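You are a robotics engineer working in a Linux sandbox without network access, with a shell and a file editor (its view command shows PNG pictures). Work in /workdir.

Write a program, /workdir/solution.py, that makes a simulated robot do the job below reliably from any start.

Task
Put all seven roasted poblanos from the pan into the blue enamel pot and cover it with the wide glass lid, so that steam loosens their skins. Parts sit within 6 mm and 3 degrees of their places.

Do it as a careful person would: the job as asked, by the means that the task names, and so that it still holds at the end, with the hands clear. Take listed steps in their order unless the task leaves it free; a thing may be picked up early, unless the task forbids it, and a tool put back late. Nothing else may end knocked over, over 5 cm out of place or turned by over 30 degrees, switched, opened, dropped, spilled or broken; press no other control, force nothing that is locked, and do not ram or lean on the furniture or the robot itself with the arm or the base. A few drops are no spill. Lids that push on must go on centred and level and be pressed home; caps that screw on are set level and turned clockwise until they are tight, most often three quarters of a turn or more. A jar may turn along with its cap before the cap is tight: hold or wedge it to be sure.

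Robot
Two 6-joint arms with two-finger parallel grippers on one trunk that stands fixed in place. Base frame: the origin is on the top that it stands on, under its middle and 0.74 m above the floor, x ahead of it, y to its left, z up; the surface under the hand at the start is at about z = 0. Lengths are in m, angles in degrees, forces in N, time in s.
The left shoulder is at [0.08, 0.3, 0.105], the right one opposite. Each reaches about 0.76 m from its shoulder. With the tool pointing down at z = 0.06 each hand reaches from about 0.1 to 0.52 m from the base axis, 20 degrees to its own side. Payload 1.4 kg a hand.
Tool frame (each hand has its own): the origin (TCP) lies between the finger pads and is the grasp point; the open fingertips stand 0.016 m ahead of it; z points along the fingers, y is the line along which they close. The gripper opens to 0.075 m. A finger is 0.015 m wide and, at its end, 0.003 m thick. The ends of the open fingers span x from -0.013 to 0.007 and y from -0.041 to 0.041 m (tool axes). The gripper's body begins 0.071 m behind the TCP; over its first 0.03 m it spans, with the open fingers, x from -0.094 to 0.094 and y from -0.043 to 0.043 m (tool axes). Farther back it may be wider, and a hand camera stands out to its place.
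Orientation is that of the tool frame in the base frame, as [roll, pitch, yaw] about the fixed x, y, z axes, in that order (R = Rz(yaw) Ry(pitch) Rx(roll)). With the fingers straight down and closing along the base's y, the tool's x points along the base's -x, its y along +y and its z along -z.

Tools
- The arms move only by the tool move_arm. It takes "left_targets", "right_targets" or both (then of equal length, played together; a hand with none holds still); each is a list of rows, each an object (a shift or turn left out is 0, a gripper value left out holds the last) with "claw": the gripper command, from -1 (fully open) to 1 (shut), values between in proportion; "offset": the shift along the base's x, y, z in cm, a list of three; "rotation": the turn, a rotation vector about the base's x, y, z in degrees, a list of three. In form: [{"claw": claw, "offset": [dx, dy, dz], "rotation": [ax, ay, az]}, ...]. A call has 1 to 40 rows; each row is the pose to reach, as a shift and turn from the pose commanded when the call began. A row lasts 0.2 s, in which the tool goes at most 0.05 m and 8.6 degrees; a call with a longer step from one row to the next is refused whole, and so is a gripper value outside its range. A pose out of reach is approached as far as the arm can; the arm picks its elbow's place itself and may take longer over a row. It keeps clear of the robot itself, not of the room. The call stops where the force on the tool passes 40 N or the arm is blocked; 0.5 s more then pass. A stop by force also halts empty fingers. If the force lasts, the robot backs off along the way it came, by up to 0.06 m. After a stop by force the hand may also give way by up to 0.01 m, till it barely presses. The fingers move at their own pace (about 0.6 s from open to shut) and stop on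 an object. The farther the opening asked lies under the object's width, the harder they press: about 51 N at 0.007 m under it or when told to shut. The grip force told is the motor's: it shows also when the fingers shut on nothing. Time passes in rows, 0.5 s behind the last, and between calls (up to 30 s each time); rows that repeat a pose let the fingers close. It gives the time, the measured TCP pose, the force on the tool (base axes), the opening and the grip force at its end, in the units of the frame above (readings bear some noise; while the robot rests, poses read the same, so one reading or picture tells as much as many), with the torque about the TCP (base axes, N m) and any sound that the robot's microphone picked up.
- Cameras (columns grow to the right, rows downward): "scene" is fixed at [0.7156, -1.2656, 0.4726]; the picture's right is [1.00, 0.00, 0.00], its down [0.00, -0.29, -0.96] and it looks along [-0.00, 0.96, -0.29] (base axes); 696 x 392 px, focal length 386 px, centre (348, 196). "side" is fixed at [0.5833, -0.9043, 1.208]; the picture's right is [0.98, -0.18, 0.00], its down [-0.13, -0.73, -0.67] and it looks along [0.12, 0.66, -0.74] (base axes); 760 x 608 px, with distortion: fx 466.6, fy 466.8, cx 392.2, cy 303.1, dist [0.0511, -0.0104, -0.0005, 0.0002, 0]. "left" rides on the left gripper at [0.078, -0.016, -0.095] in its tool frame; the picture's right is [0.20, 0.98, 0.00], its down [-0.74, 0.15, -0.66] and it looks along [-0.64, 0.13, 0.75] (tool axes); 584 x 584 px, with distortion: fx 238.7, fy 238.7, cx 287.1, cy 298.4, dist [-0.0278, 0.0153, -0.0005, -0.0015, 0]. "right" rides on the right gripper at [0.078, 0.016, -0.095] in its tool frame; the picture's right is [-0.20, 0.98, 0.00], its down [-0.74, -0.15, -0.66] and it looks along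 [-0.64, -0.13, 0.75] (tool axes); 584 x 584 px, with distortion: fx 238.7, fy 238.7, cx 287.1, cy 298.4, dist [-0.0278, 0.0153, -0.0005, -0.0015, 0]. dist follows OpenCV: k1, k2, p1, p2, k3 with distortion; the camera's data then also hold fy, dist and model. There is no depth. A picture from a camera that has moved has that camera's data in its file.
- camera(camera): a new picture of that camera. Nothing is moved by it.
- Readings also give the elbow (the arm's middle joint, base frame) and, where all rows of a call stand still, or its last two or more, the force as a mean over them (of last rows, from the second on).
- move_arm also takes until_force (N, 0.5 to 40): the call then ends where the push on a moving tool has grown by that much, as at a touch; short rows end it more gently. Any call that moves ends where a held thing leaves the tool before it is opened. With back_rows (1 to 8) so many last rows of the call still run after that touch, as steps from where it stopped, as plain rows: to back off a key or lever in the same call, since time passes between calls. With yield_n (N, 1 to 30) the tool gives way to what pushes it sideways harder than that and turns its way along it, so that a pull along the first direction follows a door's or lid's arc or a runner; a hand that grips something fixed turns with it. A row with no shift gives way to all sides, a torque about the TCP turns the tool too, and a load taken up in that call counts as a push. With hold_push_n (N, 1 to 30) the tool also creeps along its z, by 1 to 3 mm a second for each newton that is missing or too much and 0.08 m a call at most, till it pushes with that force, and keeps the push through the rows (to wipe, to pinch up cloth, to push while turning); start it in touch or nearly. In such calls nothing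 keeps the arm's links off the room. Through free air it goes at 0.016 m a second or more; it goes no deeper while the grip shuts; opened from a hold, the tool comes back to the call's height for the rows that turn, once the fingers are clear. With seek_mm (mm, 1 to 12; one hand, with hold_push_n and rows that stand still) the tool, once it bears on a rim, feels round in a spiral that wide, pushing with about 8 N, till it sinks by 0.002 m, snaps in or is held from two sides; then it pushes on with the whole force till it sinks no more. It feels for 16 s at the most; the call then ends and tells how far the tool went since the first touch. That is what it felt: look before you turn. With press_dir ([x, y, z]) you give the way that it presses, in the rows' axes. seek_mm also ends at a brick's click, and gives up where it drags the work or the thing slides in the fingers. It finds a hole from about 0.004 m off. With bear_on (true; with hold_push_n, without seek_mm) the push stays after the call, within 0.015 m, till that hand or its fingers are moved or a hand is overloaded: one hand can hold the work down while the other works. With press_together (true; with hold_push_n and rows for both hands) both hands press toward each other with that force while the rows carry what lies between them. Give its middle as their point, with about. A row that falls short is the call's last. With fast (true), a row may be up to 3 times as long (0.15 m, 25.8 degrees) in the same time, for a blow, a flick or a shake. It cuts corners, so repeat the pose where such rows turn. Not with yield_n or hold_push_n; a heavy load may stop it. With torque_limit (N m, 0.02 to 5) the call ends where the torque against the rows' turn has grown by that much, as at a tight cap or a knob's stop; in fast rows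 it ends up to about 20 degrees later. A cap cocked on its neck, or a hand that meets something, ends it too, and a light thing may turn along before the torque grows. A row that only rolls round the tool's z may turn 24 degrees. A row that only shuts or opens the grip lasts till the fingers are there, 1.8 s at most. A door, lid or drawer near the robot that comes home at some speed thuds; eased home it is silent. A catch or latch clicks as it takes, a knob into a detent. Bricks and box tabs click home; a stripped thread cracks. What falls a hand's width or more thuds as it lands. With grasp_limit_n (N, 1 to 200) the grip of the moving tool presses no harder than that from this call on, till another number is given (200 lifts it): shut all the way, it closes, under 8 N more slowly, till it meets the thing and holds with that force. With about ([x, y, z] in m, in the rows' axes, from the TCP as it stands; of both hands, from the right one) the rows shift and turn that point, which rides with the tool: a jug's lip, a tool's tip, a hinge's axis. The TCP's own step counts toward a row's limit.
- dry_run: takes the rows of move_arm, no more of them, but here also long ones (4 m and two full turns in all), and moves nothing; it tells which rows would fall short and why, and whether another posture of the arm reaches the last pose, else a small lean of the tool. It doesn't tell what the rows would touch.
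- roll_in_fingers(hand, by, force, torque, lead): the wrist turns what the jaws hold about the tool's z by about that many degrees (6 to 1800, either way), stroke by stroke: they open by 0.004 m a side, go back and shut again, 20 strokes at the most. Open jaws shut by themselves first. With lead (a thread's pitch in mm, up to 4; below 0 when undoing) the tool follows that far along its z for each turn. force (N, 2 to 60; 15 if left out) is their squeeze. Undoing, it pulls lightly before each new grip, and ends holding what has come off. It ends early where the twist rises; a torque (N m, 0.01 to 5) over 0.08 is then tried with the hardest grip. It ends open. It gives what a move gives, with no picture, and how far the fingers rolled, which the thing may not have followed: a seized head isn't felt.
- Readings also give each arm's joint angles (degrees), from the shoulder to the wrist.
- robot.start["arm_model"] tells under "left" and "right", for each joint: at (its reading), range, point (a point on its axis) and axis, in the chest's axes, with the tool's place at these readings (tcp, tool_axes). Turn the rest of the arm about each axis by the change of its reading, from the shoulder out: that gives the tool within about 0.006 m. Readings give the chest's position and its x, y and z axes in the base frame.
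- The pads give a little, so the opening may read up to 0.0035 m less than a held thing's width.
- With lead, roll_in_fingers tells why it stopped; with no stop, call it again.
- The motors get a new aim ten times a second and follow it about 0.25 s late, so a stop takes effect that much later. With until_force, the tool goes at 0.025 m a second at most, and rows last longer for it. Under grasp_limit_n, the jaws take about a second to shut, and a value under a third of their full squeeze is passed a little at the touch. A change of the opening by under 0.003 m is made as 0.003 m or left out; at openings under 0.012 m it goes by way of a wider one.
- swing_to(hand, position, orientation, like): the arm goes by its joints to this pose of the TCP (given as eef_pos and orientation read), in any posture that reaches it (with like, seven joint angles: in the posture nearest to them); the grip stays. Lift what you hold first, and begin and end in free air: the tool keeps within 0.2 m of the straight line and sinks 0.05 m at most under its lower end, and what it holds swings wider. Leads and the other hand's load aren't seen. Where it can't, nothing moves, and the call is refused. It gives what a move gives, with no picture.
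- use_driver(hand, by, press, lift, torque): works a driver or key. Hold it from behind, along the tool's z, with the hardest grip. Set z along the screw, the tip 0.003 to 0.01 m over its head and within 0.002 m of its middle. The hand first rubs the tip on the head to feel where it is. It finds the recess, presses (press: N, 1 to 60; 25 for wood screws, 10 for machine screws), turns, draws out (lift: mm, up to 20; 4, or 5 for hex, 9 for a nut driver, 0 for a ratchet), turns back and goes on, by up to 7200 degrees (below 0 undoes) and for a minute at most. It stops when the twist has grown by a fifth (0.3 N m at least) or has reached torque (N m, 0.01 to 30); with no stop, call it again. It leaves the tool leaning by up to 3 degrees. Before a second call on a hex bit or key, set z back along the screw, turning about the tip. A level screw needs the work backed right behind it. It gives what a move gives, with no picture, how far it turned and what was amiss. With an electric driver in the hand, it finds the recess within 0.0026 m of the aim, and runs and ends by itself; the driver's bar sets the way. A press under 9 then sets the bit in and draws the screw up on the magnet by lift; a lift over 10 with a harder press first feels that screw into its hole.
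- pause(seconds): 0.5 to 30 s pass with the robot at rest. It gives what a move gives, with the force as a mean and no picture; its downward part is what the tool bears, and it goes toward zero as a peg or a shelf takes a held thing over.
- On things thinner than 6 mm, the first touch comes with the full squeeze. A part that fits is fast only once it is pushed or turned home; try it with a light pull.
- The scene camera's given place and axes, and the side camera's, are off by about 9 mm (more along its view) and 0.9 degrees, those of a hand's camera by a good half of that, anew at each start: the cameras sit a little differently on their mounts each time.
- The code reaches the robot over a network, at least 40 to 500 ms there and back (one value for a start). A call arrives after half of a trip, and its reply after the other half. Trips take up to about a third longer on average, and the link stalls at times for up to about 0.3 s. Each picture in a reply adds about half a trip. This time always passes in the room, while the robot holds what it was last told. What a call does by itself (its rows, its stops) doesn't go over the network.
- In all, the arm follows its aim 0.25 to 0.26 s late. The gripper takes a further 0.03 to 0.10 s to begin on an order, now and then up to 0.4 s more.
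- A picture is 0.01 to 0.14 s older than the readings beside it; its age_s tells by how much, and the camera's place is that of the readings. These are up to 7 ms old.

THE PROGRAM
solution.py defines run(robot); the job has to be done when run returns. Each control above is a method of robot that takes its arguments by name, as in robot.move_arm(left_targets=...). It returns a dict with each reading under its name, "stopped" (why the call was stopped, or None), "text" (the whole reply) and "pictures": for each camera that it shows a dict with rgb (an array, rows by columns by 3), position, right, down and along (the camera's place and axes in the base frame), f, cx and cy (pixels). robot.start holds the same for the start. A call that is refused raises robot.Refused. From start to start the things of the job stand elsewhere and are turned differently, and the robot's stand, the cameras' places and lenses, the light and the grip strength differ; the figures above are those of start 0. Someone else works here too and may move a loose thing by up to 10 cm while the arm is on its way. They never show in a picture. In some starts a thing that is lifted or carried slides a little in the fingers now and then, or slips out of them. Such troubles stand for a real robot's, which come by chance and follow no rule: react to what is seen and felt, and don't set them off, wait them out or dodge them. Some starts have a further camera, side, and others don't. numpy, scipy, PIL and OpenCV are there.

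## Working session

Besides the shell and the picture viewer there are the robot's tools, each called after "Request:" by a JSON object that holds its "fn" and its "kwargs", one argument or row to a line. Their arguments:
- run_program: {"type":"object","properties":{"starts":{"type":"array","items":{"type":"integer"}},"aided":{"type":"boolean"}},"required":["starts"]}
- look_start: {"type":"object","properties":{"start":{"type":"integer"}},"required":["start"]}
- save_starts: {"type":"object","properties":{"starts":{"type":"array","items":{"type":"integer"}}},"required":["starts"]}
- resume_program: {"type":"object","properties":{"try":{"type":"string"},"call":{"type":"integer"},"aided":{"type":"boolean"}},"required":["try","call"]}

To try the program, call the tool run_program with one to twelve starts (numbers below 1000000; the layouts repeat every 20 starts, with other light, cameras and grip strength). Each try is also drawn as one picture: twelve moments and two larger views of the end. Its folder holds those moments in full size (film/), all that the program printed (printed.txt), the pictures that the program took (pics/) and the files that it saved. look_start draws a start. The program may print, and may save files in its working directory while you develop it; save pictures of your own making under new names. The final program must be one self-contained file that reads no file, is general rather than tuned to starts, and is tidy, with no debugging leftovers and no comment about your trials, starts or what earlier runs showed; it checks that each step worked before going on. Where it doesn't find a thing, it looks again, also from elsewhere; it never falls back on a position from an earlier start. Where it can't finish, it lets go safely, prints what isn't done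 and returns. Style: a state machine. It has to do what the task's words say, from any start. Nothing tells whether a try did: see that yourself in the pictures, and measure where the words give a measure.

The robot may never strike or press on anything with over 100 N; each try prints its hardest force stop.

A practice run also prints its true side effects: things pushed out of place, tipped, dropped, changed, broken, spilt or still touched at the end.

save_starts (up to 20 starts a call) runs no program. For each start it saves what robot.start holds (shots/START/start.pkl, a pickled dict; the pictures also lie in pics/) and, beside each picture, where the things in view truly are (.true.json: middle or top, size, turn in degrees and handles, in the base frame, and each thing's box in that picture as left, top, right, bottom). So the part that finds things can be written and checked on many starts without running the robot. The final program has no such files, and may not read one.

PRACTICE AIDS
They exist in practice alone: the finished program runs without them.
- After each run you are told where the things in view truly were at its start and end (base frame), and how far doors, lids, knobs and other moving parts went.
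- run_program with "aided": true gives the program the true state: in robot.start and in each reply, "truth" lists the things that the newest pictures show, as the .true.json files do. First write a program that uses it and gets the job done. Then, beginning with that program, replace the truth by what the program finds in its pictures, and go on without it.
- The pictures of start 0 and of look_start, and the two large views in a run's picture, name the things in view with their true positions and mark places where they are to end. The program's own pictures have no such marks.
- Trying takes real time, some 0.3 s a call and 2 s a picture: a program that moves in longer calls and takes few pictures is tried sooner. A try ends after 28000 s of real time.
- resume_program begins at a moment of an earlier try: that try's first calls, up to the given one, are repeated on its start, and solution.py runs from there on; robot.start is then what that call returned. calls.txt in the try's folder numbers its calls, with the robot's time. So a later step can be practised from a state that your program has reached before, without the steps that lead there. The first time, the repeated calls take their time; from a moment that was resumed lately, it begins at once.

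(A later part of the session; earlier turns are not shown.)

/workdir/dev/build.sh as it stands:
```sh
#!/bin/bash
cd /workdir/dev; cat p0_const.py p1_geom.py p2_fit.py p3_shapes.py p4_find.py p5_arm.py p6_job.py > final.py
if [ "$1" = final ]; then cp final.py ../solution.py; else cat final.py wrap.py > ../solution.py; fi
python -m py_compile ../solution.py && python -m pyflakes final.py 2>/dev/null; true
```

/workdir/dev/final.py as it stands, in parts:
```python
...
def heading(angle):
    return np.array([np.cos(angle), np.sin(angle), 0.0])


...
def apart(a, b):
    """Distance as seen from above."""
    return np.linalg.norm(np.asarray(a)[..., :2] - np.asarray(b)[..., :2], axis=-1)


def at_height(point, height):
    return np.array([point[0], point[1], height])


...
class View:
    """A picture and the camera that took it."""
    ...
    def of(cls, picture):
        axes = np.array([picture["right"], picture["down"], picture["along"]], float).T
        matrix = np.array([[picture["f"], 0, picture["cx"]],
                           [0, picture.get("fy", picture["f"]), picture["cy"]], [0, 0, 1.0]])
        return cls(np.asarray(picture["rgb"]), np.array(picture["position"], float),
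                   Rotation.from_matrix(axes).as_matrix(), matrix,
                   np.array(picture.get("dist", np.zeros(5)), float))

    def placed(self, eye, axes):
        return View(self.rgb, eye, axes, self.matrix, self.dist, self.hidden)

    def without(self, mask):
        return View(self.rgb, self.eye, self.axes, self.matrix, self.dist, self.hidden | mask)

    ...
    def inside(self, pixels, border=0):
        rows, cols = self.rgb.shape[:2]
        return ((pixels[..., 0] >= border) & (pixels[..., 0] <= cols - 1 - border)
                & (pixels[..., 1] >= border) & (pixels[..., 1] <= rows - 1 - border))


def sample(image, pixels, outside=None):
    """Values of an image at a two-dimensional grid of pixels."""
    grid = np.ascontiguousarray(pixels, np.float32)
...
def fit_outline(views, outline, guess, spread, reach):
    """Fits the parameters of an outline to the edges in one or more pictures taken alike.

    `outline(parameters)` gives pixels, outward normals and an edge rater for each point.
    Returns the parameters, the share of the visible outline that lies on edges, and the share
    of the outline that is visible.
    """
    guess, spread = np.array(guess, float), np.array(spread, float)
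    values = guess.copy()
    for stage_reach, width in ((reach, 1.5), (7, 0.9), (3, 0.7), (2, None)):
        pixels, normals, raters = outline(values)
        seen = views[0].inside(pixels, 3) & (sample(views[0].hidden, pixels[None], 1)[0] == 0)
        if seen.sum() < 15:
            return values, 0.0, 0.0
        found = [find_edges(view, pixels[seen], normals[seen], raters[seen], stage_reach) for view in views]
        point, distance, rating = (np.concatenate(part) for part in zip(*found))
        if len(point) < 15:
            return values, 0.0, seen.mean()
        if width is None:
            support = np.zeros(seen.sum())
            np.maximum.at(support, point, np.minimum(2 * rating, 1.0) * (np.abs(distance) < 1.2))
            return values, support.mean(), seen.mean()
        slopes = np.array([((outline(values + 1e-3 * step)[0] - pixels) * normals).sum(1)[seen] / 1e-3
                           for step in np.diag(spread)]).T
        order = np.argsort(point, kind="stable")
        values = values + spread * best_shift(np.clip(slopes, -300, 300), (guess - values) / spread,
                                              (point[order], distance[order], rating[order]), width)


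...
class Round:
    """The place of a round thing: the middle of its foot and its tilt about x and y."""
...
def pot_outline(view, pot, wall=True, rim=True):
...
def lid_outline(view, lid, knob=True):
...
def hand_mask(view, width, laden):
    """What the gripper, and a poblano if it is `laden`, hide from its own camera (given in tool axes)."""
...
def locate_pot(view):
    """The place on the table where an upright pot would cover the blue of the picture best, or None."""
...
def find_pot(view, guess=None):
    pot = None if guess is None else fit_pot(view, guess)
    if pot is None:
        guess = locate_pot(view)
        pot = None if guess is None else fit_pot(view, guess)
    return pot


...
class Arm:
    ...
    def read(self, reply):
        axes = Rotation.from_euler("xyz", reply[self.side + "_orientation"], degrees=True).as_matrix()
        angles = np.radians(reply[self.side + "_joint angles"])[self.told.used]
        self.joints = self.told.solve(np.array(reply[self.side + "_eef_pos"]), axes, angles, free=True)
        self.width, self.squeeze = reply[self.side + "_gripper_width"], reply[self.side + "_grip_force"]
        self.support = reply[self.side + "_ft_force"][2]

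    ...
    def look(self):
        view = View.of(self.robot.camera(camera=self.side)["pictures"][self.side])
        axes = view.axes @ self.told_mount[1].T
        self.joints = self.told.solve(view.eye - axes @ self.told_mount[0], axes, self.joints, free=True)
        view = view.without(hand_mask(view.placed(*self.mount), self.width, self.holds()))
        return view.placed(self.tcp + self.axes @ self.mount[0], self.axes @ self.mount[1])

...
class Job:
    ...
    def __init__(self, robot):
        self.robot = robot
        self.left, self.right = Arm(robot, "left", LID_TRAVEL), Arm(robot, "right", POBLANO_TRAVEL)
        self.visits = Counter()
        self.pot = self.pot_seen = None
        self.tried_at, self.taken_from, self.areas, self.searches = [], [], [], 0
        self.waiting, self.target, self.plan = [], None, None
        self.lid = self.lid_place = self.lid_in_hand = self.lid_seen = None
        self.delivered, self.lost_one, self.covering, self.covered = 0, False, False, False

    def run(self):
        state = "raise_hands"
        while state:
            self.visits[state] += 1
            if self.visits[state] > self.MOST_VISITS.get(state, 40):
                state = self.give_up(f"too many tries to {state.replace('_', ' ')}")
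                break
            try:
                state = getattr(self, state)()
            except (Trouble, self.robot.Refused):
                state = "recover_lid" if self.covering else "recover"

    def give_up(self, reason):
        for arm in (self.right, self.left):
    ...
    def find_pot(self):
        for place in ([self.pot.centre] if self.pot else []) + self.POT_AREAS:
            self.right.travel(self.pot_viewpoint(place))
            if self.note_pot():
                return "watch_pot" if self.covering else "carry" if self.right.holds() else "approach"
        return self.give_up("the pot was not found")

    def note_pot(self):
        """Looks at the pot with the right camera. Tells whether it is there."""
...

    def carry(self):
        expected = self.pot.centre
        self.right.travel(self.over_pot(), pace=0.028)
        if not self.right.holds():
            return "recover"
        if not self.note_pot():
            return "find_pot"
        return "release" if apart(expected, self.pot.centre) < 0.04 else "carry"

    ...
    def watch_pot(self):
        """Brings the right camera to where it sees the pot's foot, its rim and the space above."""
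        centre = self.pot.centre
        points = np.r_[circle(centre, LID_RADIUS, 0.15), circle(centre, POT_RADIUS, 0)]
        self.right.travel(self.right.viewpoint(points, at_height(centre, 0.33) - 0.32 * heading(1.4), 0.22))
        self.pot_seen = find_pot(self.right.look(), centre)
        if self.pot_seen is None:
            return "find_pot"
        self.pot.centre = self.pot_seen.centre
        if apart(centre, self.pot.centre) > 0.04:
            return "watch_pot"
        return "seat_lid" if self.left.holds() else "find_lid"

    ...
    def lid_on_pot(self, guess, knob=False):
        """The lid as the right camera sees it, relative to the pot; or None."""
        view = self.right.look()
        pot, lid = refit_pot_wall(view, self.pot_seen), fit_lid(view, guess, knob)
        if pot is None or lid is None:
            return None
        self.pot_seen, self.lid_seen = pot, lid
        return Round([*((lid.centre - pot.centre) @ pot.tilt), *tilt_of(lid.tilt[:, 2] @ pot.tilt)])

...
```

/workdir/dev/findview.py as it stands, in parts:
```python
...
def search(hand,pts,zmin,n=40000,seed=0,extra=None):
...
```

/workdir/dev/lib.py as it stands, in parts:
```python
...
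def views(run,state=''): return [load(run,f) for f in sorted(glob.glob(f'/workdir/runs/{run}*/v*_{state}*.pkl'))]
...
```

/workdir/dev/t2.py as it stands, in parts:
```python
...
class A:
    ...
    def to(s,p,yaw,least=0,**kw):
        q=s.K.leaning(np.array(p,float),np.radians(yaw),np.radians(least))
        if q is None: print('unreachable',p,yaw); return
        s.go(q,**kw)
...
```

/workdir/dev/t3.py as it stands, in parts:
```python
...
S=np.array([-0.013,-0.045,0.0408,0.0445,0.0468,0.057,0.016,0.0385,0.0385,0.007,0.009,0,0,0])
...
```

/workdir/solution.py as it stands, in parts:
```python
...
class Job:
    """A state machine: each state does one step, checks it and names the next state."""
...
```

```bash
cd /workdir; sed -n 355,700p dev/final.py
```

```text
    return (*projected(view, points, unit(np.subtract(end, start)), np.asarray(outward)), np.full(count, rater))


def ring_edge(view, centre, tilt, ring, side, rater, angles=FULL_CIRCLE):
    """The outer (side 1) or inner (side -1) contour of a ring given as radius, height and bead radius."""
    radius, height, bead = ring
    radial = np.c_[np.cos(angles), np.sin(angles), 0 * angles] @ tilt.T
    tangents = np.cross(tilt[:, 2], radial)
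    core = centre + radius * radial + height * tilt[:, 2]
    outward = side * unit(np.cross(core - view.eye, tangents))
    return (*projected(view, core + bead * outward, tangents, outward), np.full(len(angles), rater))


def facing_arc(view, centre, tilt, radius):
    """Direction and half the angle of the side of a cylinder that faces the camera."""
    x, y, _ = (view.eye - centre) @ tilt
    return np.arctan2(y, x), np.arccos(min(radius / np.hypot(x, y), 0.999))


def finger_outline(view):
    mirrors = (np.array([1, 1, 1]), np.array([1, -1, 1]))
    return joined(line_edge(view, start * mirror, end * mirror, outward * mirror, count, dark_inside)
                  for mirror in mirrors for start, end, outward, count in FINGER_EDGES)


class Round:
    """The place of a round thing: the middle of its foot and its tilt about x and y."""

    def __init__(self, values, support=0.0):
        self.values, self.support = np.array(values, float), support
        self.centre = self.values[:3]
        self.tilt = turn([self.values[3], self.values[4], 0.0])
        self.slant = np.hypot(*self.values[3:])

    def at(self, height):
        return self.centre + height * self.tilt[:, 2]


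def pot_outline(view, pot, wall=True, rim=True):
    centre, tilt = pot.centre, pot.tilt
    middle, half = facing_arc(view, centre, tilt, POT_RADIUS)
    parts = []
    if rim:
        parts.append(ring_edge(view, centre, tilt, (POT_RADIUS - 0.0006, POT_HEIGHT, 0), 1, blue_inside))
    if rim and wall:
        parts.append(ring_edge(view, centre, tilt, (POT_RADIUS + 0.002, POT_HEIGHT - 0.002, 0), 1, blue_outside,
                               middle + half * np.linspace(-0.9, 0.9, 24)))
    if wall:
        parts.append(ring_edge(view, centre, tilt, (POT_RADIUS - 0.018, 0.018, 0.018), 1, blue_inside,
                               middle + half * np.linspace(-0.9, 0.9, 40)))
        for outward in (tilt @ heading(middle - half), tilt @ heading(middle + half)):
            parts.append(line_edge(view, pot.at(0.02) + POT_RADIUS * outward, pot.at(0.08) + POT_RADIUS * outward,
                                   outward, 8, blue_inside))
    return joined(parts)


def lid_outline(view, lid, knob=True):
    centre, tilt = lid.centre, lid.tilt
    middle, half = facing_arc(view, centre, tilt, KNOB_RADIUS)
    parts = [ring_edge(view, centre, tilt, (LID_RADIUS, BAND_HEIGHT, 0), 1, steel_inside, middle + FULL_CIRCLE[9:-8]),
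             ring_edge(view, centre, tilt, (0.1303, BAND_HEIGHT, 0), 1, steel_outside, middle + FULL_CIRCLE)]
    if knob:
        parts.append(ring_edge(view, centre, tilt, (KNOB_RADIUS - 0.003, 0.057, 0.003), 1, dark_inside,
                               middle + np.pi + (np.pi - half) * np.linspace(-1, 1, 20)))
        parts.append(ring_edge(view, centre, tilt, (KNOB_RADIUS - 0.0015, 0.047, 0.0015), 1, dark_inside,
                               middle + half * np.array([-1, -0.85, -0.7, -0.55, 0.55, 0.7, 0.85, 1])))
    return joined(parts)


# ---------------------------------------------------------------- finding things in a picture

CELL = 0.002


def disc(diameter):
    size = 2 * int(diameter / CELL / 2) + 1
    return cv2.getStructuringElement(cv2.MORPH_ELLIPSE, (size, size))


def square_grid(centre, reach, height, cell=CELL):
    steps = np.arange(-reach, reach + cell / 2, cell)
    x, y = np.meshgrid(centre[0] + steps, centre[1] + steps, indexing="ij")
    return np.dstack([x, y, np.full_like(x, height)])


def cover(mask, pixels, margin):
    """Marks the convex hull of some pixels in a mask."""
    hull = cv2.convexHull(np.clip(pixels, -3000, 3000).astype(np.int32))
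    cv2.fillConvexPoly(mask, hull, 1)
    cv2.polylines(mask, [hull], True, 1, 2 * margin)


def hand_mask(view, width, laden):
    """What the gripper, and a poblano if it is `laden`, hide from its own camera (given in tool axes)."""
    mask = np.zeros(view.rgb.shape[:2], np.uint8)
    finger = np.array([[-0.006, 0, 0.017], [0.007, 0, 0.017], [0.007, 0.004, 0.017], [0.007, 0.008, -0.012],
                       [0.007, 0.024, -0.05], [-0.052, 0, -0.036], [-0.07, 0, -0.06], [-0.07, 0.024, -0.06]])
    for side in (1, -1):
        cover(mask, view.project((finger + [0, width / 2, 0]) * [1, side, 1]), 3)
    if laden:
        body = np.r_[circle([0, 0], 1, 0) * [0.062, 0.03, 0], circle([0, 0], 1, 0.018) * [0.05, 0.02, 1]]
        cover(mask, view.project(body), 6)
    mask[400:] = 1
    return mask


def pot_mask(view, pot):
    mask = np.zeros(view.rgb.shape[:2], np.uint8)
    rim = (POT_RADIUS + 0.004) * np.c_[np.cos(FULL_CIRCLE), np.sin(FULL_CIRCLE), 0 * FULL_CIRCLE] @ pot.tilt.T
    pixels = view.project(np.r_[pot.at(0.01) + rim, pot.at(POT_HEIGHT) + rim])
    pixels = pixels[pixels[:, 0] > -4000]
    if len(pixels) > 2:
        cover(mask, pixels, 1)
    return mask


def locate_pot(view):
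    """The place on the table where an upright pot would cover the blue of the picture best, or None."""
    rows, cols = np.mgrid[3:400:7, 3:view.rgb.shape[1]:7].reshape(2, -1)
    rays = view.rays(np.c_[cols, rows])
    useful = (view.hidden[rows, cols] == 0) & (rays[:, 2] < -0.15)
    colour = cv2.blur(view.rgb, (5, 5))[rows, cols][useful].astype(np.float32)
    vote = ramp(blueness(colour), 0.15, 0.35) - 0.35
    slope = (rays[useful, :2] / -rays[useful, 2:]).astype(np.float32)
    top, span = view.eye[:2] + slope * (view.eye[2] - POT_HEIGHT), slope * POT_HEIGHT
    best = np.array([0.35, 0.0])
    for reach, cell in ((0.48, 0.04), (0.04, 0.008)):
        places = square_grid(best, reach, 0, cell)[..., :2].reshape(-1, 2)
        offset = (places[:, None] - top).astype(np.float32)
        share = np.clip((offset * span).sum(2) / ((span ** 2).sum(1) + 1e-9), 0, 1)
        score = (((offset - share[..., None] * span) ** 2).sum(2) < POT_RADIUS ** 2) @ vote
        best = places[np.argmax(score)]
    return np.r_[best, 0.0] if score.max() > 25 else None


def fit_pot(view, guess):
    wall = apart(view.eye, guess) > POT_RADIUS + 0.025
    values, support, seen = fit_outline([view], lambda values: pot_outline(view, Round(values), wall),
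                                        [*guess, 0, 0], [0.02, 0.02, 0.015, 0.05, 0.05], 35)
    pot = Round(values, support)
    return pot if support > 0.6 and seen > 0.4 and pot.slant < 0.17 and abs(values[2]) < 0.045 else None


def find_pot(view, guess=None):
    pot = None if guess is None else fit_pot(view, guess)
    if pot is None:
        guess = locate_pot(view)
        pot = None if guess is None else fit_pot(view, guess)
    return pot


def refit_pot_wall(view, pot):
    """The pot again, by its foot and wall alone, where the lid hides its rim."""
    def moved(shift):
        return Round(np.r_[pot.centre + pot.tilt[:, :2] @ shift, pot.values[3:]])

    shift, support, seen = fit_outline([view], lambda shift: pot_outline(view, moved(shift), rim=False),
                                       [0, 0], [0.015, 0.015], 25)
    return moved(shift) if support > 0.65 and seen > 0.4 else None


def handle_direction(view, pot):
    """The direction of the pot's handles, or None if neither shows."""
    bars = np.array([[pot.at(0.095) + pot.tilt @ (0.172 * heading(angle) + along * heading(angle + np.pi / 2))
                      for along in np.linspace(-0.025, 0.025, 9)] for angle in FULL_CIRCLE])
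    pixels = view.project(bars)
    blue = cv2.dilate((blueness(view.rgb.astype(np.float32)) > 0.3).astype(np.float32), np.ones((5, 5)))
    votes = (sample(blue, pixels, 0) * (sample(cv2.dilate(pot_mask(view, pot), np.ones((7, 7))), pixels, 1) == 0))
    total = votes.sum(1) @ np.exp(2j * FULL_CIRCLE)
    return np.angle(total) / 2 if abs(total) > 8 else None


def fit_lid(view, guess, knob=True):
    values, support, seen = fit_outline([view], lambda values: lid_outline(view, Round(values), knob),
                                        guess, [0.02, 0.02, 0.02, 0.06, 0.06], 35)
    lid = Round(values, support)
    return lid if support > 0.55 and seen > 0.4 and np.linalg.norm(lid.centre - view.eye) < 0.62 else None


def lid_guesses(view, pixel, pot_centre):
    """How a lid whose knob shows at this pixel may lie: on the table, on the pot or leaning on it."""
    ray = view.rays(pixel)[0]
    for height, slant, nearest, farthest in ((0.0, 0.0, 0.25, 1.0), (POT_HEIGHT, 0.0, 0.0, 0.16),
                                             (0.055, 0.42, 0.15, 0.32), (0.08, 0.62, 0.13, 0.28)):
        knob = view.eye + ray * (height + KNOB_HEIGHT * np.cos(slant) - view.eye[2]) / ray[2]
        outward = unit(at_height(knob - pot_centre, 0))
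        tilt = slant * np.cross(UP, outward)
        if nearest <= apart(knob, pot_centre) <= farthest:
            yield [*(knob - KNOB_HEIGHT * turn(tilt)[:, 2]), *tilt[:2]]


def find_lid(view, centre, pot_centre):
    """The lid near a place: dark spots are tried as its knob."""
    grid = square_grid(centre, 0.3, 0.08, 2 * CELL)
    pixels = view.project(grid)
    light = np.log(brightness(sample(view.rgb, pixels).astype(np.float32)) + 8)
    spot = cv2.GaussianBlur(light, None, 8) - cv2.GaussianBlur(light, None, 3)
    spot[(sample(view.hidden, pixels, 1) > 0) | (np.linalg.norm(grid - view.eye, axis=2) > 0.6)] = 0
    peaks = np.argwhere((spot == ndimage.maximum_filter(spot, 9)) & (spot > 0.06))
    best = None
    for row, col in sorted(peaks, key=lambda peak: -spot[tuple(peak)])[:12]:
        for guess in lid_guesses(view, pixels[row, col], pot_centre):
            lid = fit_lid(view, guess)
            if lid and (best is None or lid.support > best.support):
                best = lid
        if best and best.support > 0.85:
            break
    return best


class Poblano:
    """Where a poblano lies, where its stem points and how well it matches."""

    OUTLINE = np.array([[-0.055, 0.004], [-0.04, 0.011], [-0.02, 0.018], [0.0, 0.0225],
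                        [0.02, 0.0255], [0.032, 0.022], [0.038, 0.012]])

    def __init__(self, centre, angle, match=0.0):
        self.centre, self.angle, self.match = np.array(centre, float), angle, match

    def distance(self, points):
        """How far points lie outside its body, seen from above."""
        offset = np.asarray(points)[..., :2] - self.centre[:2]
        along = offset @ heading(self.angle)[:2]
        across = np.abs(offset @ heading(self.angle + np.pi / 2)[:2])
        side = across - np.interp(along, *self.OUTLINE.T)
        end = np.maximum(self.OUTLINE[0, 0] - along, along - self.OUTLINE[-1, 0])
        return np.minimum(np.maximum(side, end), 0) + np.hypot(np.maximum(side, 0), np.maximum(end, 0))


def charred_map(view, grid, bluest):
    """From above: 1 where it is dark or wrinkled like charred skin, -1 where not, 0 where unknown."""
    shade = np.log(brightness(view.rgb.astype(np.float32)) + 10)
    wrinkles = ramp(cv2.blur(np.abs(ndimage.gaussian_laplace(shade, 1.2)), (5, 5)), 0.008, 0.03)
    wrinkles = cv2.erode(cv2.dilate(wrinkles, np.ones((3, 3))), cv2.getStructuringElement(cv2.MORPH_ELLIPSE, (11, 11)))
    layers = []
    for level in (-0.007, 0.007):
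        pixels = view.project(grid + level * UP)
        unknown = sample(view.hidden, pixels, 1) > 0
        colour = sample(cv2.blur(view.rgb, (3, 3)), pixels).astype(np.float32)
        light = colour.max(-1) + 4
        ground = cv2.medianBlur(light, 5)
        ground[unknown] = 0 if unknown.all() else 0.6 * np.median(light[~unknown])
        ground = cv2.morphologyEx(ground, cv2.MORPH_CLOSE, disc(0.09)) + 1
        charred = (ramp(light / ground, 0.65, 0.3)
                   + sample(wrinkles, pixels) * ramp(cv2.erode(light, disc(0.009)) / ground, 0.9, 0.6))
        charred = np.minimum(charred, 1) * ramp(blueness(colour), bluest + 0.15, bluest)
        layers.append(np.where(unknown, 0, 2 * charred - 1).astype(np.float32))
    return np.minimum(*layers)


def template(distance, open_ground=1.0):
    """Weights for a charred body with bare ground round it."""
    body = ramp(distance, 0.001, -0.003)
    halo = ramp(distance, 0.001, 0.004) * (distance < 0.011) * open_ground
    return 0.65 * body / body.sum() - 0.35 * halo / max(halo.sum(), 1.0)


def match_poblanos(charred, grid):
    """The best matches of a poblano's shape in the map, none overlapping another."""
    patch = square_grid([0, 0], 0.068, 0)
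    best, best_angle = np.full(charred.shape, -1.0), np.zeros(charred.shape)
    for angle in np.radians(np.arange(0, 360, 5)):
        score = cv2.filter2D(charred, -1, template(Poblano([0, 0, 0], angle).distance(patch)),
                             borderType=cv2.BORDER_CONSTANT)
        best_angle[score > best] = angle
        best = np.maximum(best, score)
    found, taken, neighbours = [], np.zeros(charred.shape, bool), np.zeros(charred.shape, bool)
    while best.max() > 0.4:
        at = np.unravel_index(np.argmax(best), best.shape)
        poblano = Poblano(grid[at], best_angle[at], best[at])
        distance = poblano.distance(grid)
        best[distance < 0.016] = -1
        if taken[distance < 0].mean() < 0.15:
            taken |= distance < 0
            neighbours |= (distance < 0.002) & (poblano.match > 0.55)
            found.append(poblano)
    for poblano in found:
        if poblano.match > 0.55:
            poblano.match = max(poblano.match, (template(poblano.distance(grid), ~neighbours) * charred).sum())
    return found


def find_poblanos(view, centre, reach, pot_centre):
    """The poblanos near a place, outside the pot."""
    grid = square_grid(centre, reach, POBLANO_MIDDLE)
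    charred = charred_map(view.without(pot_mask(view, Round([*pot_centre, 0, 0]))), grid, 0.45)
    charred[apart(grid, pot_centre) < POT_RADIUS] = -1
    charred = cv2.morphologyEx(charred, cv2.MORPH_CLOSE, disc(0.005))
    return match_poblanos(cv2.morphologyEx(charred, cv2.MORPH_OPEN, disc(0.009)), grid)


def pot_contents(view, pot):
    """A map of the pot's floor about its middle: 1 where something lies, -1 where it is bare, 0 where unseen."""
    grid = square_grid([0, 0], POT_RADIUS, POBLANO_MIDDLE)
    charred = charred_map(view, pot.centre + grid @ pot.tilt.T, 0.25)
    eye = (view.eye - pot.centre) @ pot.tilt
    through_mouth = grid + (eye - grid) * (POT_HEIGHT - POBLANO_MIDDLE) / (eye[2] - POBLANO_MIDDLE)
    charred[apart(through_mouth, [0, 0]) > POT_RADIUS - 0.01] = 0
    charred[apart(grid, [0, 0]) > POT_RADIUS - 0.004] = -1
    return cv2.morphologyEx(charred, cv2.MORPH_OPEN, disc(0.011))


def area_gained(before, after):
    """By how much the covered part of the pot's floor has grown, where both maps show it."""
    return ((after > 0) & (before < 0)).sum() * CELL ** 2 - ((after < 0) & (before > 0)).sum() * CELL ** 2


# ---------------------------------------------------------------- one arm

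class Trouble(Exception):
    """A move was stopped or cannot be made."""


def gripper_hull(width):
    """Points on the outside of the gripper and its camera, in tool axes."""
    half = width / 2
    edges = [((0.007, half + 0.004, FINGERTIP), (0.007, half + 0.008, -0.012)),
             ((0.007, half + 0.008, -0.012), (0.007, half + 0.026, -0.06)),
             ((-0.008, half + 0.004, FINGERTIP), (-0.075, half + 0.022, -0.06)),
             ((-0.094, 0.045, -0.071), (0.094, 0.045, -0.071)),
             ((-0.094, 0.045, -0.071), (-0.094, 0.045, -0.16)),
             ((0.094, 0.045, -0.071), (0.11, 0.045, -0.12)),
             ((-0.094, 0.0, -0.071), (0.094, 0.0, -0.071))]
    side = np.concatenate([np.linspace(start, end, 7) for start, end in edges])
    return np.r_[side, side * [1, -1, 1]]


class Arm:
    """Moves by joint angles, allows for the joints' friction and sag, and looks through its camera."""

    def __init__(self, robot, side, travel_height):
        self.robot, self.side, self.travel_height = robot, side, travel_height
        self.told, self.chain = Chain(robot.start, side), Chain(robot.start, side)
        self.doubt = np.eye(3) * 0.05 ** 2
        self.friction = np.radians([0.3, 0.8, 0.75, 0.7, 1.0, 0.85])
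        self.sag, self.way, self.rises = np.zeros(6), np.zeros(6), [0.0]
        self.read(robot.start)
        self.aim = self.joints
        self.shut, self.taken_at, self.empty_sag = False, None, self.sag
        self.first_view = View.of(robot.start["pictures"][side])
        tcp, axes = self.told.pose(self.joints)
        self.told_mount = self.mount = axes.T @ (self.first_view.eye - tcp), axes.T @ self.first_view.axes

    @property
    def tcp(self):
        return self.chain.pose(self.joints)[0]
```

```bash
cd /workdir/runs; ls 045_start310107/pics | grep png | tr '\n' ' '; python - <<'EOF'
import cv2, numpy as np, glob
a=[cv2.imread('045_start409098/pics/%03d_right.png'%n) for n in (183,211,213)]
fs=sorted(glob.glob('045_start310107/pics/*_right.png'))
print(len(fs))
b=[cv2.imread(fs[i]) for i in (29,30,31)]
print([fs[i] for i in (29,30,31)])
cv2.imwrite('/workdir/dev/loop.png', np.vstack([np.hstack(a), np.hstack(b)]))
EOF
```

```text
000_left.png 000_right.png 000_scene.png 000_side.png 005_left.png 007_right.png 010_right.png 013_right.png 015_right.png 018_right.png 037_right.png 044_right.png 047_right.png 049_right.png 068_right.png 074_right.png 077_right.png 079_right.png 097_right.png 105_right.png 107_right.png 109_right.png 126_right.png 128_right.png 131_right.png 137_right.png 139_right.png 141_right.png 157_right.png 163_right.png 165_right.png 167_right.png 183_right.png 185_right.png 187_right.png 190_right.png 192_right.png 194_right.png 196_right.png 198_right.png 200_right.png 203_right.png 205_right.png 207_right.png 209_right.png 211_right.png 214_right.png 216_right.png 218_right.png 220_right.png 222_right.png 224_right.png 227_right.png 232_right.png 234_right.png 237_right.png 253_right.png 259_right.png 261_right.png 263_right.png 265_right.png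 267_left.png 269_left.png 272_left.png 274_left.png 276_left.png 282_right.png 284_right.png 287_right.png 289_right.png 291_right.png 293_right.png 298_right.png 64
['045_start310107/pics/185_right.png', '045_start310107/pics/187_right.png', '045_start310107/pics/190_right.png']
```

View /workdir/dev/loop.png

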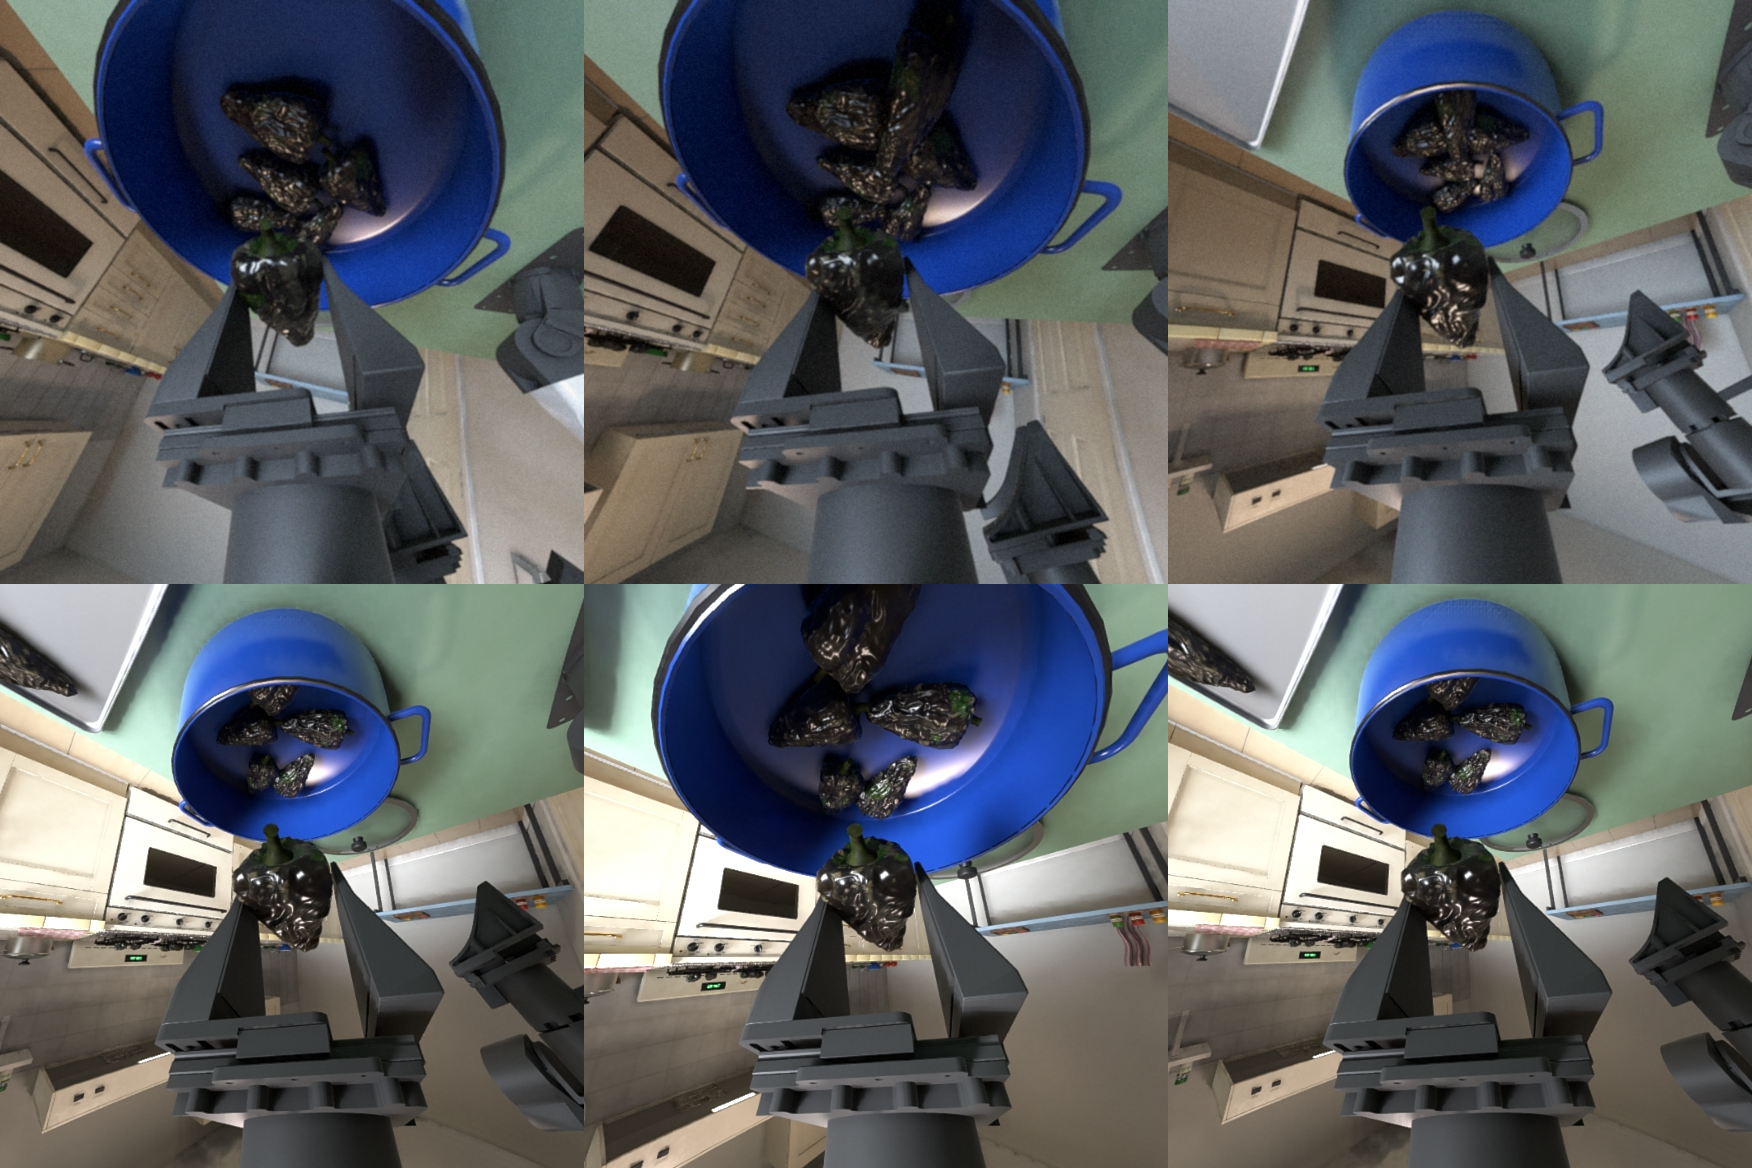

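```bash
cd /workdir/dev; cat > loopchk.py <<'EOF'
import sys, json, glob, cv2, numpy as np
sys.path.insert(0,'/workdir/dev')
import final as S
from scipy.spatial.transform import Rotation
def load(p):
    j=json.load(open(p.replace('.png','.json'))); j['rgb']=cv2.imread(p)[...,::-1].copy(); return j
mount=(np.array([0.078,0.016,-0.095]), Rotation.from_matrix(np.array([[-0.20,0.98,0],[-0.74,-0.15,-0.66],[-0.64,-0.13,0.75]]).T).as_matrix())
for run,pot,ns in (('045_start409098',[.38,.135,0],(183,211,213,215,217,219)),('045_start310107',[.4,.13,0],(97,126,128,131,157,183,185,187,192,227))):
    for n in ns:
        v=S.View.of(load('/workdir/runs/%s/pics/%03d_right.png'%(run,n)))
        v=v.without(S.hand_mask(v.placed(*mount),0.048,True))
        g=S.locate_pot(v)
        wall=S.apart(v.eye,g)>S.POT_RADIUS+0.025
        val,sup,seen=S.fit_outline([v],lambda x:S.pot_outline(v,S.Round(x),wall),[*g,0,0],[0.02,0.02,0.015,0.05,0.05],35)
        print(run,n,'eye-pot',round(S.apart(v.eye,g),3),'wall',wall,val.round(3),'support %.2f seen %.2f'%(sup,seen))
EOF
python loopchk.py; ls ../runs/*/v*.pkl | sed 's/.*v[0-9]*_//' | sort | uniq -c; nproc
```

```text
045_start409098 183 eye-pot 0.163 wall False [ 0.388  0.129 -0.01  -0.03   0.024] support 0.86 seen 0.58
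045_start409098 211 eye-pot 0.169 wall True [ 0.39   0.127 -0.011 -0.044  0.018] support 0.80 seen 0.38
045_start409098 213 eye-pot 0.262 wall True [ 0.389  0.117 -0.017 -0.044  0.026] support 0.82 seen 0.86
045_start409098 215 eye-pot 0.162 wall False [ 0.39   0.123 -0.01  -0.05   0.038] support 0.87 seen 0.62
045_start409098 217 eye-pot 0.26 wall True [ 0.386  0.119 -0.017 -0.044  0.026] support 0.82 seen 0.83
045_start409098 219 eye-pot 0.162 wall False [ 0.39   0.124 -0.01  -0.05   0.036] support 0.82 seen 0.62
045_start310107 97 eye-pot 0.104 wall False [0.409 0.134 0.012 0.031 0.009] support 0.87 seen 0.53
045_start310107 126 eye-pot 0.169 wall True [ 0.4    0.154  0.017  0.055 -0.009] support 0.73 seen 0.34
045_start310107 128 eye-pot 0.304 wall True [ 0.411  0.15   0.022  0.049 -0.004] support 0.81 seen 0.80
045_start310107 131 eye-pot 0.177 wall True [ 0.407  0.151  0.017  0.05  -0.011] support 0.72 seen 0.42
045_start310107 157 eye-pot 0.168 wall True [ 0.399  0.155  0.017  0.056 -0.01 ] support 0.75 seen 0.32
045_start310107 183 eye-pot 0.171 wall True [ 0.4    0.154  0.017  0.051 -0.009] support 0.72 seen 0.36
045_start310107 185 eye-pot 0.303 wall True [ 0.411  0.149  0.022  0.048 -0.007] support 0.85 seen 0.86
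045_start310107 187 eye-pot 0.176 wall True [ 0.406  0.151  0.017  0.047 -0.009] support 0.74 seen 0.36
045_start310107 192 eye-pot 0.176 wall True [ 0.406  0.15   0.017  0.047 -0.008] support 0.74 seen 0.36
045_start310107 227 eye-pot 0.177 wall True [ 0.407  0.151  0.017  0.049 -0.01 ] support 0.74 seen 0.39
      1 ../runs/003_start5/v.pkl
   2712 approach.pkl
    821 carry.pkl
      6 carry_lid.pkl
    133 check_cover.pkl
     14 emul.pkl
    172 find_lid.pkl
    182 find_pot.pkl
     32 grasp.pkl
   1057 inspect_pot.pkl
      6 let_go_of_lid.pkl
    308 raise_hands.pkl
    616 seat_lid.pkl
   1070 survey.pkl
    519 take_lid.pkl
    291 watch_pot.pkl
2
```

```bash
cd /workdir/dev; grep -c "find_pot None" ../runs/*/dev.log | grep -v ":0" | tail -20; cat > potmargin.py <<'EOF'
import sys, glob, pickle, cv2, numpy as np, re
sys.path.insert(0,'/workdir/dev')
import final as S
from multiprocessing import Pool
cv2.setNumThreads(1)
def one(f):
    d=pickle.load(open(f,'rb'))
    if d.get('pot') is None or d['side']!='right': return None
    rgb=cv2.imdecode(d['rgb'],1); v=S.View(rgb,d['eye'],d['axes'],d['matrix'],d['dist'],cv2.imdecode(d['hidden'],0))
    g=d['pot']; wall=S.apart(v.eye,g)>S.POT_RADIUS+0.025
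    val,sup,seen=S.fit_outline([v],lambda x:S.pot_outline(v,S.Round(x),wall),[*g,0,0],[0.02,0.02,0.015,0.05,0.05],35)
    px=S.pot_outline(v,S.Round(val),False)[0]
    rim=(v.inside(px,3)&(S.sample(v.hidden,px[None],1)[0]==0)).mean()
    return f,re.sub(r'.*v\d+_|\.pkl','',f),S.apart(v.eye,g),wall,sup,seen,rim,np.hypot(*val[3:]),val[2],S.apart(val,g)
fs=[f for f in sorted(glob.glob('/workdir/runs/0*/v*.pkl')) if int(f.split('/')[3][:3])>=22 and re.search('_(carry|inspect_pot|watch_pot|find_pot).pkl',f)]
print(len(fs))
with Pool(2) as p: R=[r for r in p.map(one,fs,20) if r]
pickle.dump(R,open('potmargin.pkl','wb'))
for st in ('carry','inspect_pot','watch_pot','find_pot'):
    for w in (False,True):
        A=np.array([r[2:] for r in R if r[1]==st and r[3]==w],float)
        if len(A):
            q=lambda c:np.percentile(A[:,c],[0,1,5,50,100]).round(2)
            print(st,'wall' if w else 'rim ',len(A),'dist',q(0),'sup',q(2),'seen',q(3),'rim',q(4))
EOF
OMP_NUM_THREADS=1 OPENBLAS_NUM_THREADS=1 timeout 570 python potmargin.py
```

```text
../runs/010_start36/dev.log:1
../runs/017_start16/dev.log:1
../runs/017_start7/dev.log:1
../runs/018_start16/dev.log:1
../runs/019_start16/dev.log:1
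../runs/029_start456798/dev.log:1
../runs/029_start789041/dev.log:1
1203
carry rim  432 dist [0.08 0.08 0.08 0.1  0.17] sup [0.7  0.74 0.77 0.86 1.  ] seen [0.4  0.42 0.47 0.54 0.74] rim [0.4  0.42 0.47 0.54 0.74]
carry wall 3 dist [0.17 0.17 0.17 0.17 0.17] sup [0.74 0.75 0.75 0.79 0.8 ] seen [0.26 0.26 0.27 0.29 0.34] rim [0.56 0.56 0.56 0.57 0.62]
inspect_pot rim  485 dist [0.08 0.08 0.09 0.13 0.17] sup [0.68 0.75 0.79 0.88 1.  ] seen [0.53 0.57 0.6  0.68 0.85] rim [0.53 0.57 0.6  0.68 0.85]
inspect_pot wall 5 dist [0.17 0.17 0.17 0.17 0.17] sup [0.8  0.8  0.81 0.88 0.93] seen [0.35 0.35 0.35 0.38 0.38] rim [0.74 0.74 0.74 0.76 0.78]
watch_pot wall 189 dist [0.32 0.32 0.33 0.34 0.37] sup [0.68 0.73 0.77 0.87 0.93] seen [0.96 0.99 1.   1.   1.  ] rim [0.97 0.98 1.   1.   1.  ]
find_pot wall 2 dist [0.28 0.28 0.28 0.28 0.28] sup [0.81 0.81 0.81 0.83 0.84] seen [0.93 0.93 0.93 0.96 1.  ] rim [1. 1. 1. 1. 1.]
```

```bash
cd /workdir/dev; cat > lidmargin.py <<'EOF'
import sys, glob, pickle, cv2, numpy as np, re, os
sys.path.insert(0,'/workdir/dev')
import final as S
from collections import defaultdict
R=defaultdict(list); none=defaultdict(list)
for f in sorted(glob.glob('/workdir/runs/0*/dev.log')):
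    if int(f.split('/')[3][:3])<22: continue
    st='';n=0
    for l in open(f):
        w=l.split()
        if not w: continue
        if w[0]=='STATE': st=w[1]
        if w[0]=='look': n=int(w[1])
        if w[0] in('fit_lid','refit_pot_wall') and st in('take_lid','seat_lid','check_cover'):
            if w[1]=='None': none[st,w[0]].append((f.split('/')[3],n)); continue
            nums=[float(x) for x in re.findall(r'-?\d+\.?\d*(?:e-?\d+)?',l[l.index('['):])]
            p=os.path.dirname(f)+'/v%03d_%s.pkl'%(n,st)
            if not os.path.exists(p): continue
            d=pickle.load(open(p,'rb')); hid=cv2.imdecode(d['hidden'],0)
            v=S.View(np.zeros(hid.shape+(3,),np.uint8),d['eye'],d['axes'],d['matrix'],d['dist'],hid)
            r=S.Round(nums[:5])
            px=(S.lid_outline(v,r,st!='seat_lid') if w[0]=='fit_lid' else S.pot_outline(v,r,rim=False))[0]
            seen=(v.inside(px,3)&(S.sample(v.hidden,px[None],1)[0]==0)).mean()
            R[st,w[0]].append((nums[5],seen,np.linalg.norm(r.centre-v.eye)))
for k,A in R.items():
    A=np.array(A); q=lambda c:np.percentile(A[:,c],[0,1,5,50,100]).round(2)
    print(k,len(A),'sup',q(0),'seen',q(1),'dist',q(2))
print(dict(none))
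EOF
python lidmargin.py; python - <<'EOF'
import re,glob,numpy as np
ms=[]
for f in sorted(glob.glob('/workdir/runs/0*/dev.log')):
    if int(f.split('/')[3][:3])<29: continue
    st='';last=None
    for l in open(f):
        w=l.split()
        if w and w[0]=='STATE':
            if w[1]=='grasp' and last: ms.append((last,f.split('/')[3]))
            st=w[1]
        if w and w[0]=='find_poblanos' and st=='approach':
            m=[float(x) for x in re.findall(r'm(\d\.\d+)',l)]
            last=max(m) if m else None
print(len(ms), np.percentile([m for m,_ in ms],[0,1,5,50]), sorted(ms)[:5])
EOF
```

```text
('take_lid', 'fit_lid') 330 sup [0.62 0.65 0.76 0.9  0.99] seen [0.57 0.59 0.6  0.76 0.92] dist [0.14 0.14 0.15 0.19 0.27]
('seat_lid', 'refit_pot_wall') 395 sup [0. 0. 0. 0. 0.] seen [0.96 1.   1.   1.   1.  ] dist [0.46 0.46 0.46 0.47 0.51]
('seat_lid', 'fit_lid') 395 sup [0.66 0.69 0.74 0.84 0.93] seen [0.9  0.91 0.93 1.   1.  ] dist [0.37 0.38 0.38 0.4  0.45]
('check_cover', 'refit_pot_wall') 87 sup [0. 0. 0. 0. 0.] seen [0.91 0.99 1.   1.   1.  ] dist [0.46 0.46 0.47 0.47 0.51]
('check_cover', 'fit_lid') 87 sup [0.81 0.82 0.85 0.93 1.  ] seen [0.97 0.99 1.   1.   1.  ] dist [0.4  0.4  0.4  0.41 0.45]
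{('take_lid', 'fit_lid'): [('026_start110', 39), ('029_start20', 61)]}
235 [0.77   0.7834 0.82   0.89  ] [(0.77, '033_start900007'), (0.78, '033_start900007'), (0.78, '044_start134372'), (0.79, '029_start1'), (0.79, '029_start26')]
```

```bash
cd /workdir/dev; cp final.py final_045.py; python - <<'EOF'
def sub(p,old,new):
    s=open(p).read(); assert s.count(old)==1,(p,old,s.count(old)); open(p,'w').write(s.replace(old,new))
sub('p1_geom.py','''                & (pixels[..., 1] >= border) & (pixels[..., 1] <= rows - 1 - border))
''','''                & (pixels[..., 1] >= border) & (pixels[..., 1] <= rows - 1 - border))

    def shows(self, pixels):
        return self.inside(pixels, 3) & (sample(self.hidden, pixels[None], 1)[0] == 0)
''')
sub('p2_fit.py','''        seen = views[0].inside(pixels, 3) & (sample(views[0].hidden, pixels[None], 1)[0] == 0)
''','''        seen = views[0].shows(pixels)
''')
sub('p4_find.py','''    values, support, seen = fit_outline([view], lambda values: pot_outline(view, Round(values), wall),
                                        [*guess, 0, 0], [0.02, 0.02, 0.015, 0.05, 0.05], 35)
    pot = Round(values, support)
    return pot if support > 0.6 and seen > 0.4 and pot.slant < 0.17 and abs(values[2]) < 0.045 else None
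''','''    values, support, _ = fit_outline([view], lambda values: pot_outline(view, Round(values), wall),
                                     [*guess, 0, 0], [0.02, 0.02, 0.015, 0.05, 0.05], 35)
    pot = Round(values, support)
    rim_seen = view.shows(pot_outline(view, pot, wall=False)[0]).mean()
    return pot if support > 0.6 and rim_seen > 0.36 and pot.slant < 0.17 and abs(values[2]) < 0.045 else None
''')
sub('p6_job.py','''        self.visits = Counter()
''','''        self.visits, self.came_from, self.failed_watches = Counter(), None, 0
''')
sub('p6_job.py','''            try:
                state = getattr(self, state)()
            except (Trouble, self.robot.Refused):
                state = "recover_lid" if self.covering else "recover"
''','''            try:
                following = getattr(self, state)()
            except (Trouble, self.robot.Refused):
                following = "recover_lid" if self.covering else "recover"
            self.came_from, state = state, following
''')
sub('p6_job.py','''    def carry(self):
        expected''','''    def carry(self):
        """Brings the poblano over the pot and checks the pot's place, from farther back if it has to."""
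        expected''')
sub('p6_job.py','''        if not self.note_pot():
            return "find_pot"
        return "release"''','''        if not self.note_pot() and self.came_from != "find_pot":
            return "find_pot"
        return "release"''')
sub('p6_job.py','''        """Brings the right camera to where it sees the pot's foot, its rim and the space above."""
        centre = self.pot.centre
''','''        """Brings the right camera to where it sees the pot and the space above; elsewhere after a failed look."""
        centre, sight = self.pot.centre, heading((1.4, 1.6, 1.2)[self.failed_watches % 3])
''')
sub('p6_job.py','''at_height(centre, 0.33) - 0.32 * heading(1.4), 0.22))''','''at_height(centre, 0.33) - 0.32 * sight, 0.22))''')
sub('p6_job.py','''        if self.pot_seen is None:
            return "find_pot"
''','''        if self.pot_seen is None:
            self.failed_watches += 1
            return "find_pot"
''')
sub('p6_job.py','''        if pot is None or lid is None:
            return None
''','''        if pot is None or lid is None:
            self.failed_watches += 1
            return None
''')
EOF
./build.sh; diff final_045.py final.py; awk 'length>120' final.py
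cat > loopchk2.py <<'EOF'
exec(open('loopchk.py').read().split("for run,pot")[0])
for run,pot in (('045_start409098',[.38,.135,0]),('045_start310107',[.4,.13,0])):
    fs=[f for f in sorted(glob.glob('/workdir/runs/%s/pics/*_right.png'%run)) if (211 if '409' in run else 183)<=int(f[-13:-10])<=(260 if '409' in run else 227)]
    ok=0
    for f in fs:
        v=S.View.of(load(f)); v=v.without(S.hand_mask(v.placed(*mount),0.048,True))
        ok+=S.find_pot(v,np.array(pot)) is not None
    print(run,ok,'of',len(fs))
EOF
python loopchk2.py
```

```text
122a123,125
>     def shows(self, pixels):
>         return self.inside(pixels, 3) & (sample(self.hidden, pixels[None], 1)[0] == 0)
> 
311c314
<         seen = views[0].inside(pixels, 3) & (sample(views[0].hidden, pixels[None], 1)[0] == 0)
---
>         seen = views[0].shows(pixels)
492,493c495,496
<     values, support, seen = fit_outline([view], lambda values: pot_outline(view, Round(values), wall),
<                                         [*guess, 0, 0], [0.02, 0.02, 0.015, 0.05, 0.05], 35)
---
>     values, support, _ = fit_outline([view], lambda values: pot_outline(view, Round(values), wall),
>                                      [*guess, 0, 0], [0.02, 0.02, 0.015, 0.05, 0.05], 35)
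495c498,499
<     return pot if support > 0.6 and seen > 0.4 and pot.slant < 0.17 and abs(values[2]) < 0.045 else None
---
>     rim_seen = view.shows(pot_outline(view, pot, wall=False)[0]).mean()
>     return pot if support > 0.6 and rim_seen > 0.36 and pot.slant < 0.17 and abs(values[2]) < 0.045 else None
1001c1005
<         self.visits = Counter()
---
>         self.visits, self.came_from, self.failed_watches = Counter(), None, 0
1016c1020
<                 state = getattr(self, state)()
---
>                 following = getattr(self, state)()
1018c1022,1023
<                 state = "recover_lid" if self.covering else "recover"
---
>                 following = "recover_lid" if self.covering else "recover"
>             self.came_from, state = state, following
1203a1209
>         """Brings the poblano over the pot and checks the pot's place, from farther back if it has to."""
1208c1214
<         if not self.note_pot():
---
>         if not self.note_pot() and self.came_from != "find_pot":
1246,1247c1252,1253
<         """Brings the right camera to where it sees the pot's foot, its rim and the space above."""
<         centre = self.pot.centre
---
>         """Brings the right camera to where it sees the pot and the space above; elsewhere after a failed look."""
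>         centre, sight = self.pot.centre, heading((1.4, 1.6, 1.2)[self.failed_watches % 3])
1249c1255
<         self.right.travel(self.right.viewpoint(points, at_height(centre, 0.33) - 0.32 * heading(1.4), 0.22))
---
>         self.right.travel(self.right.viewpoint(points, at_height(centre, 0.33) - 0.32 * sight, 0.22))
1251a1258
>             self.failed_watches += 1
1327a1335
>             self.failed_watches += 1
045_start409098 24 of 24
045_start310107 21 of 21
```

```bash
cd /workdir/dev; cat > force_wrap.py <<'EOF'

_np = Job.note_pot
def _np2(self):
    if _ST[0] == 'carry':
        return False
    return _np(self)
Job.note_pot = _np2
_init = Job.__init__
def _init2(self, robot):
    _init(self, robot)
    self.failed_watches = 1 + int(np.asarray(robot.start['pictures']['left']['rgb']).sum()) % 2
    print('watch spot', self.failed_watches)
Job.__init__ = _init2
EOF
./build.sh; cat force_wrap.py >> ../solution.py; python -m py_compile ../solution.py
```

```text
(no output)
```

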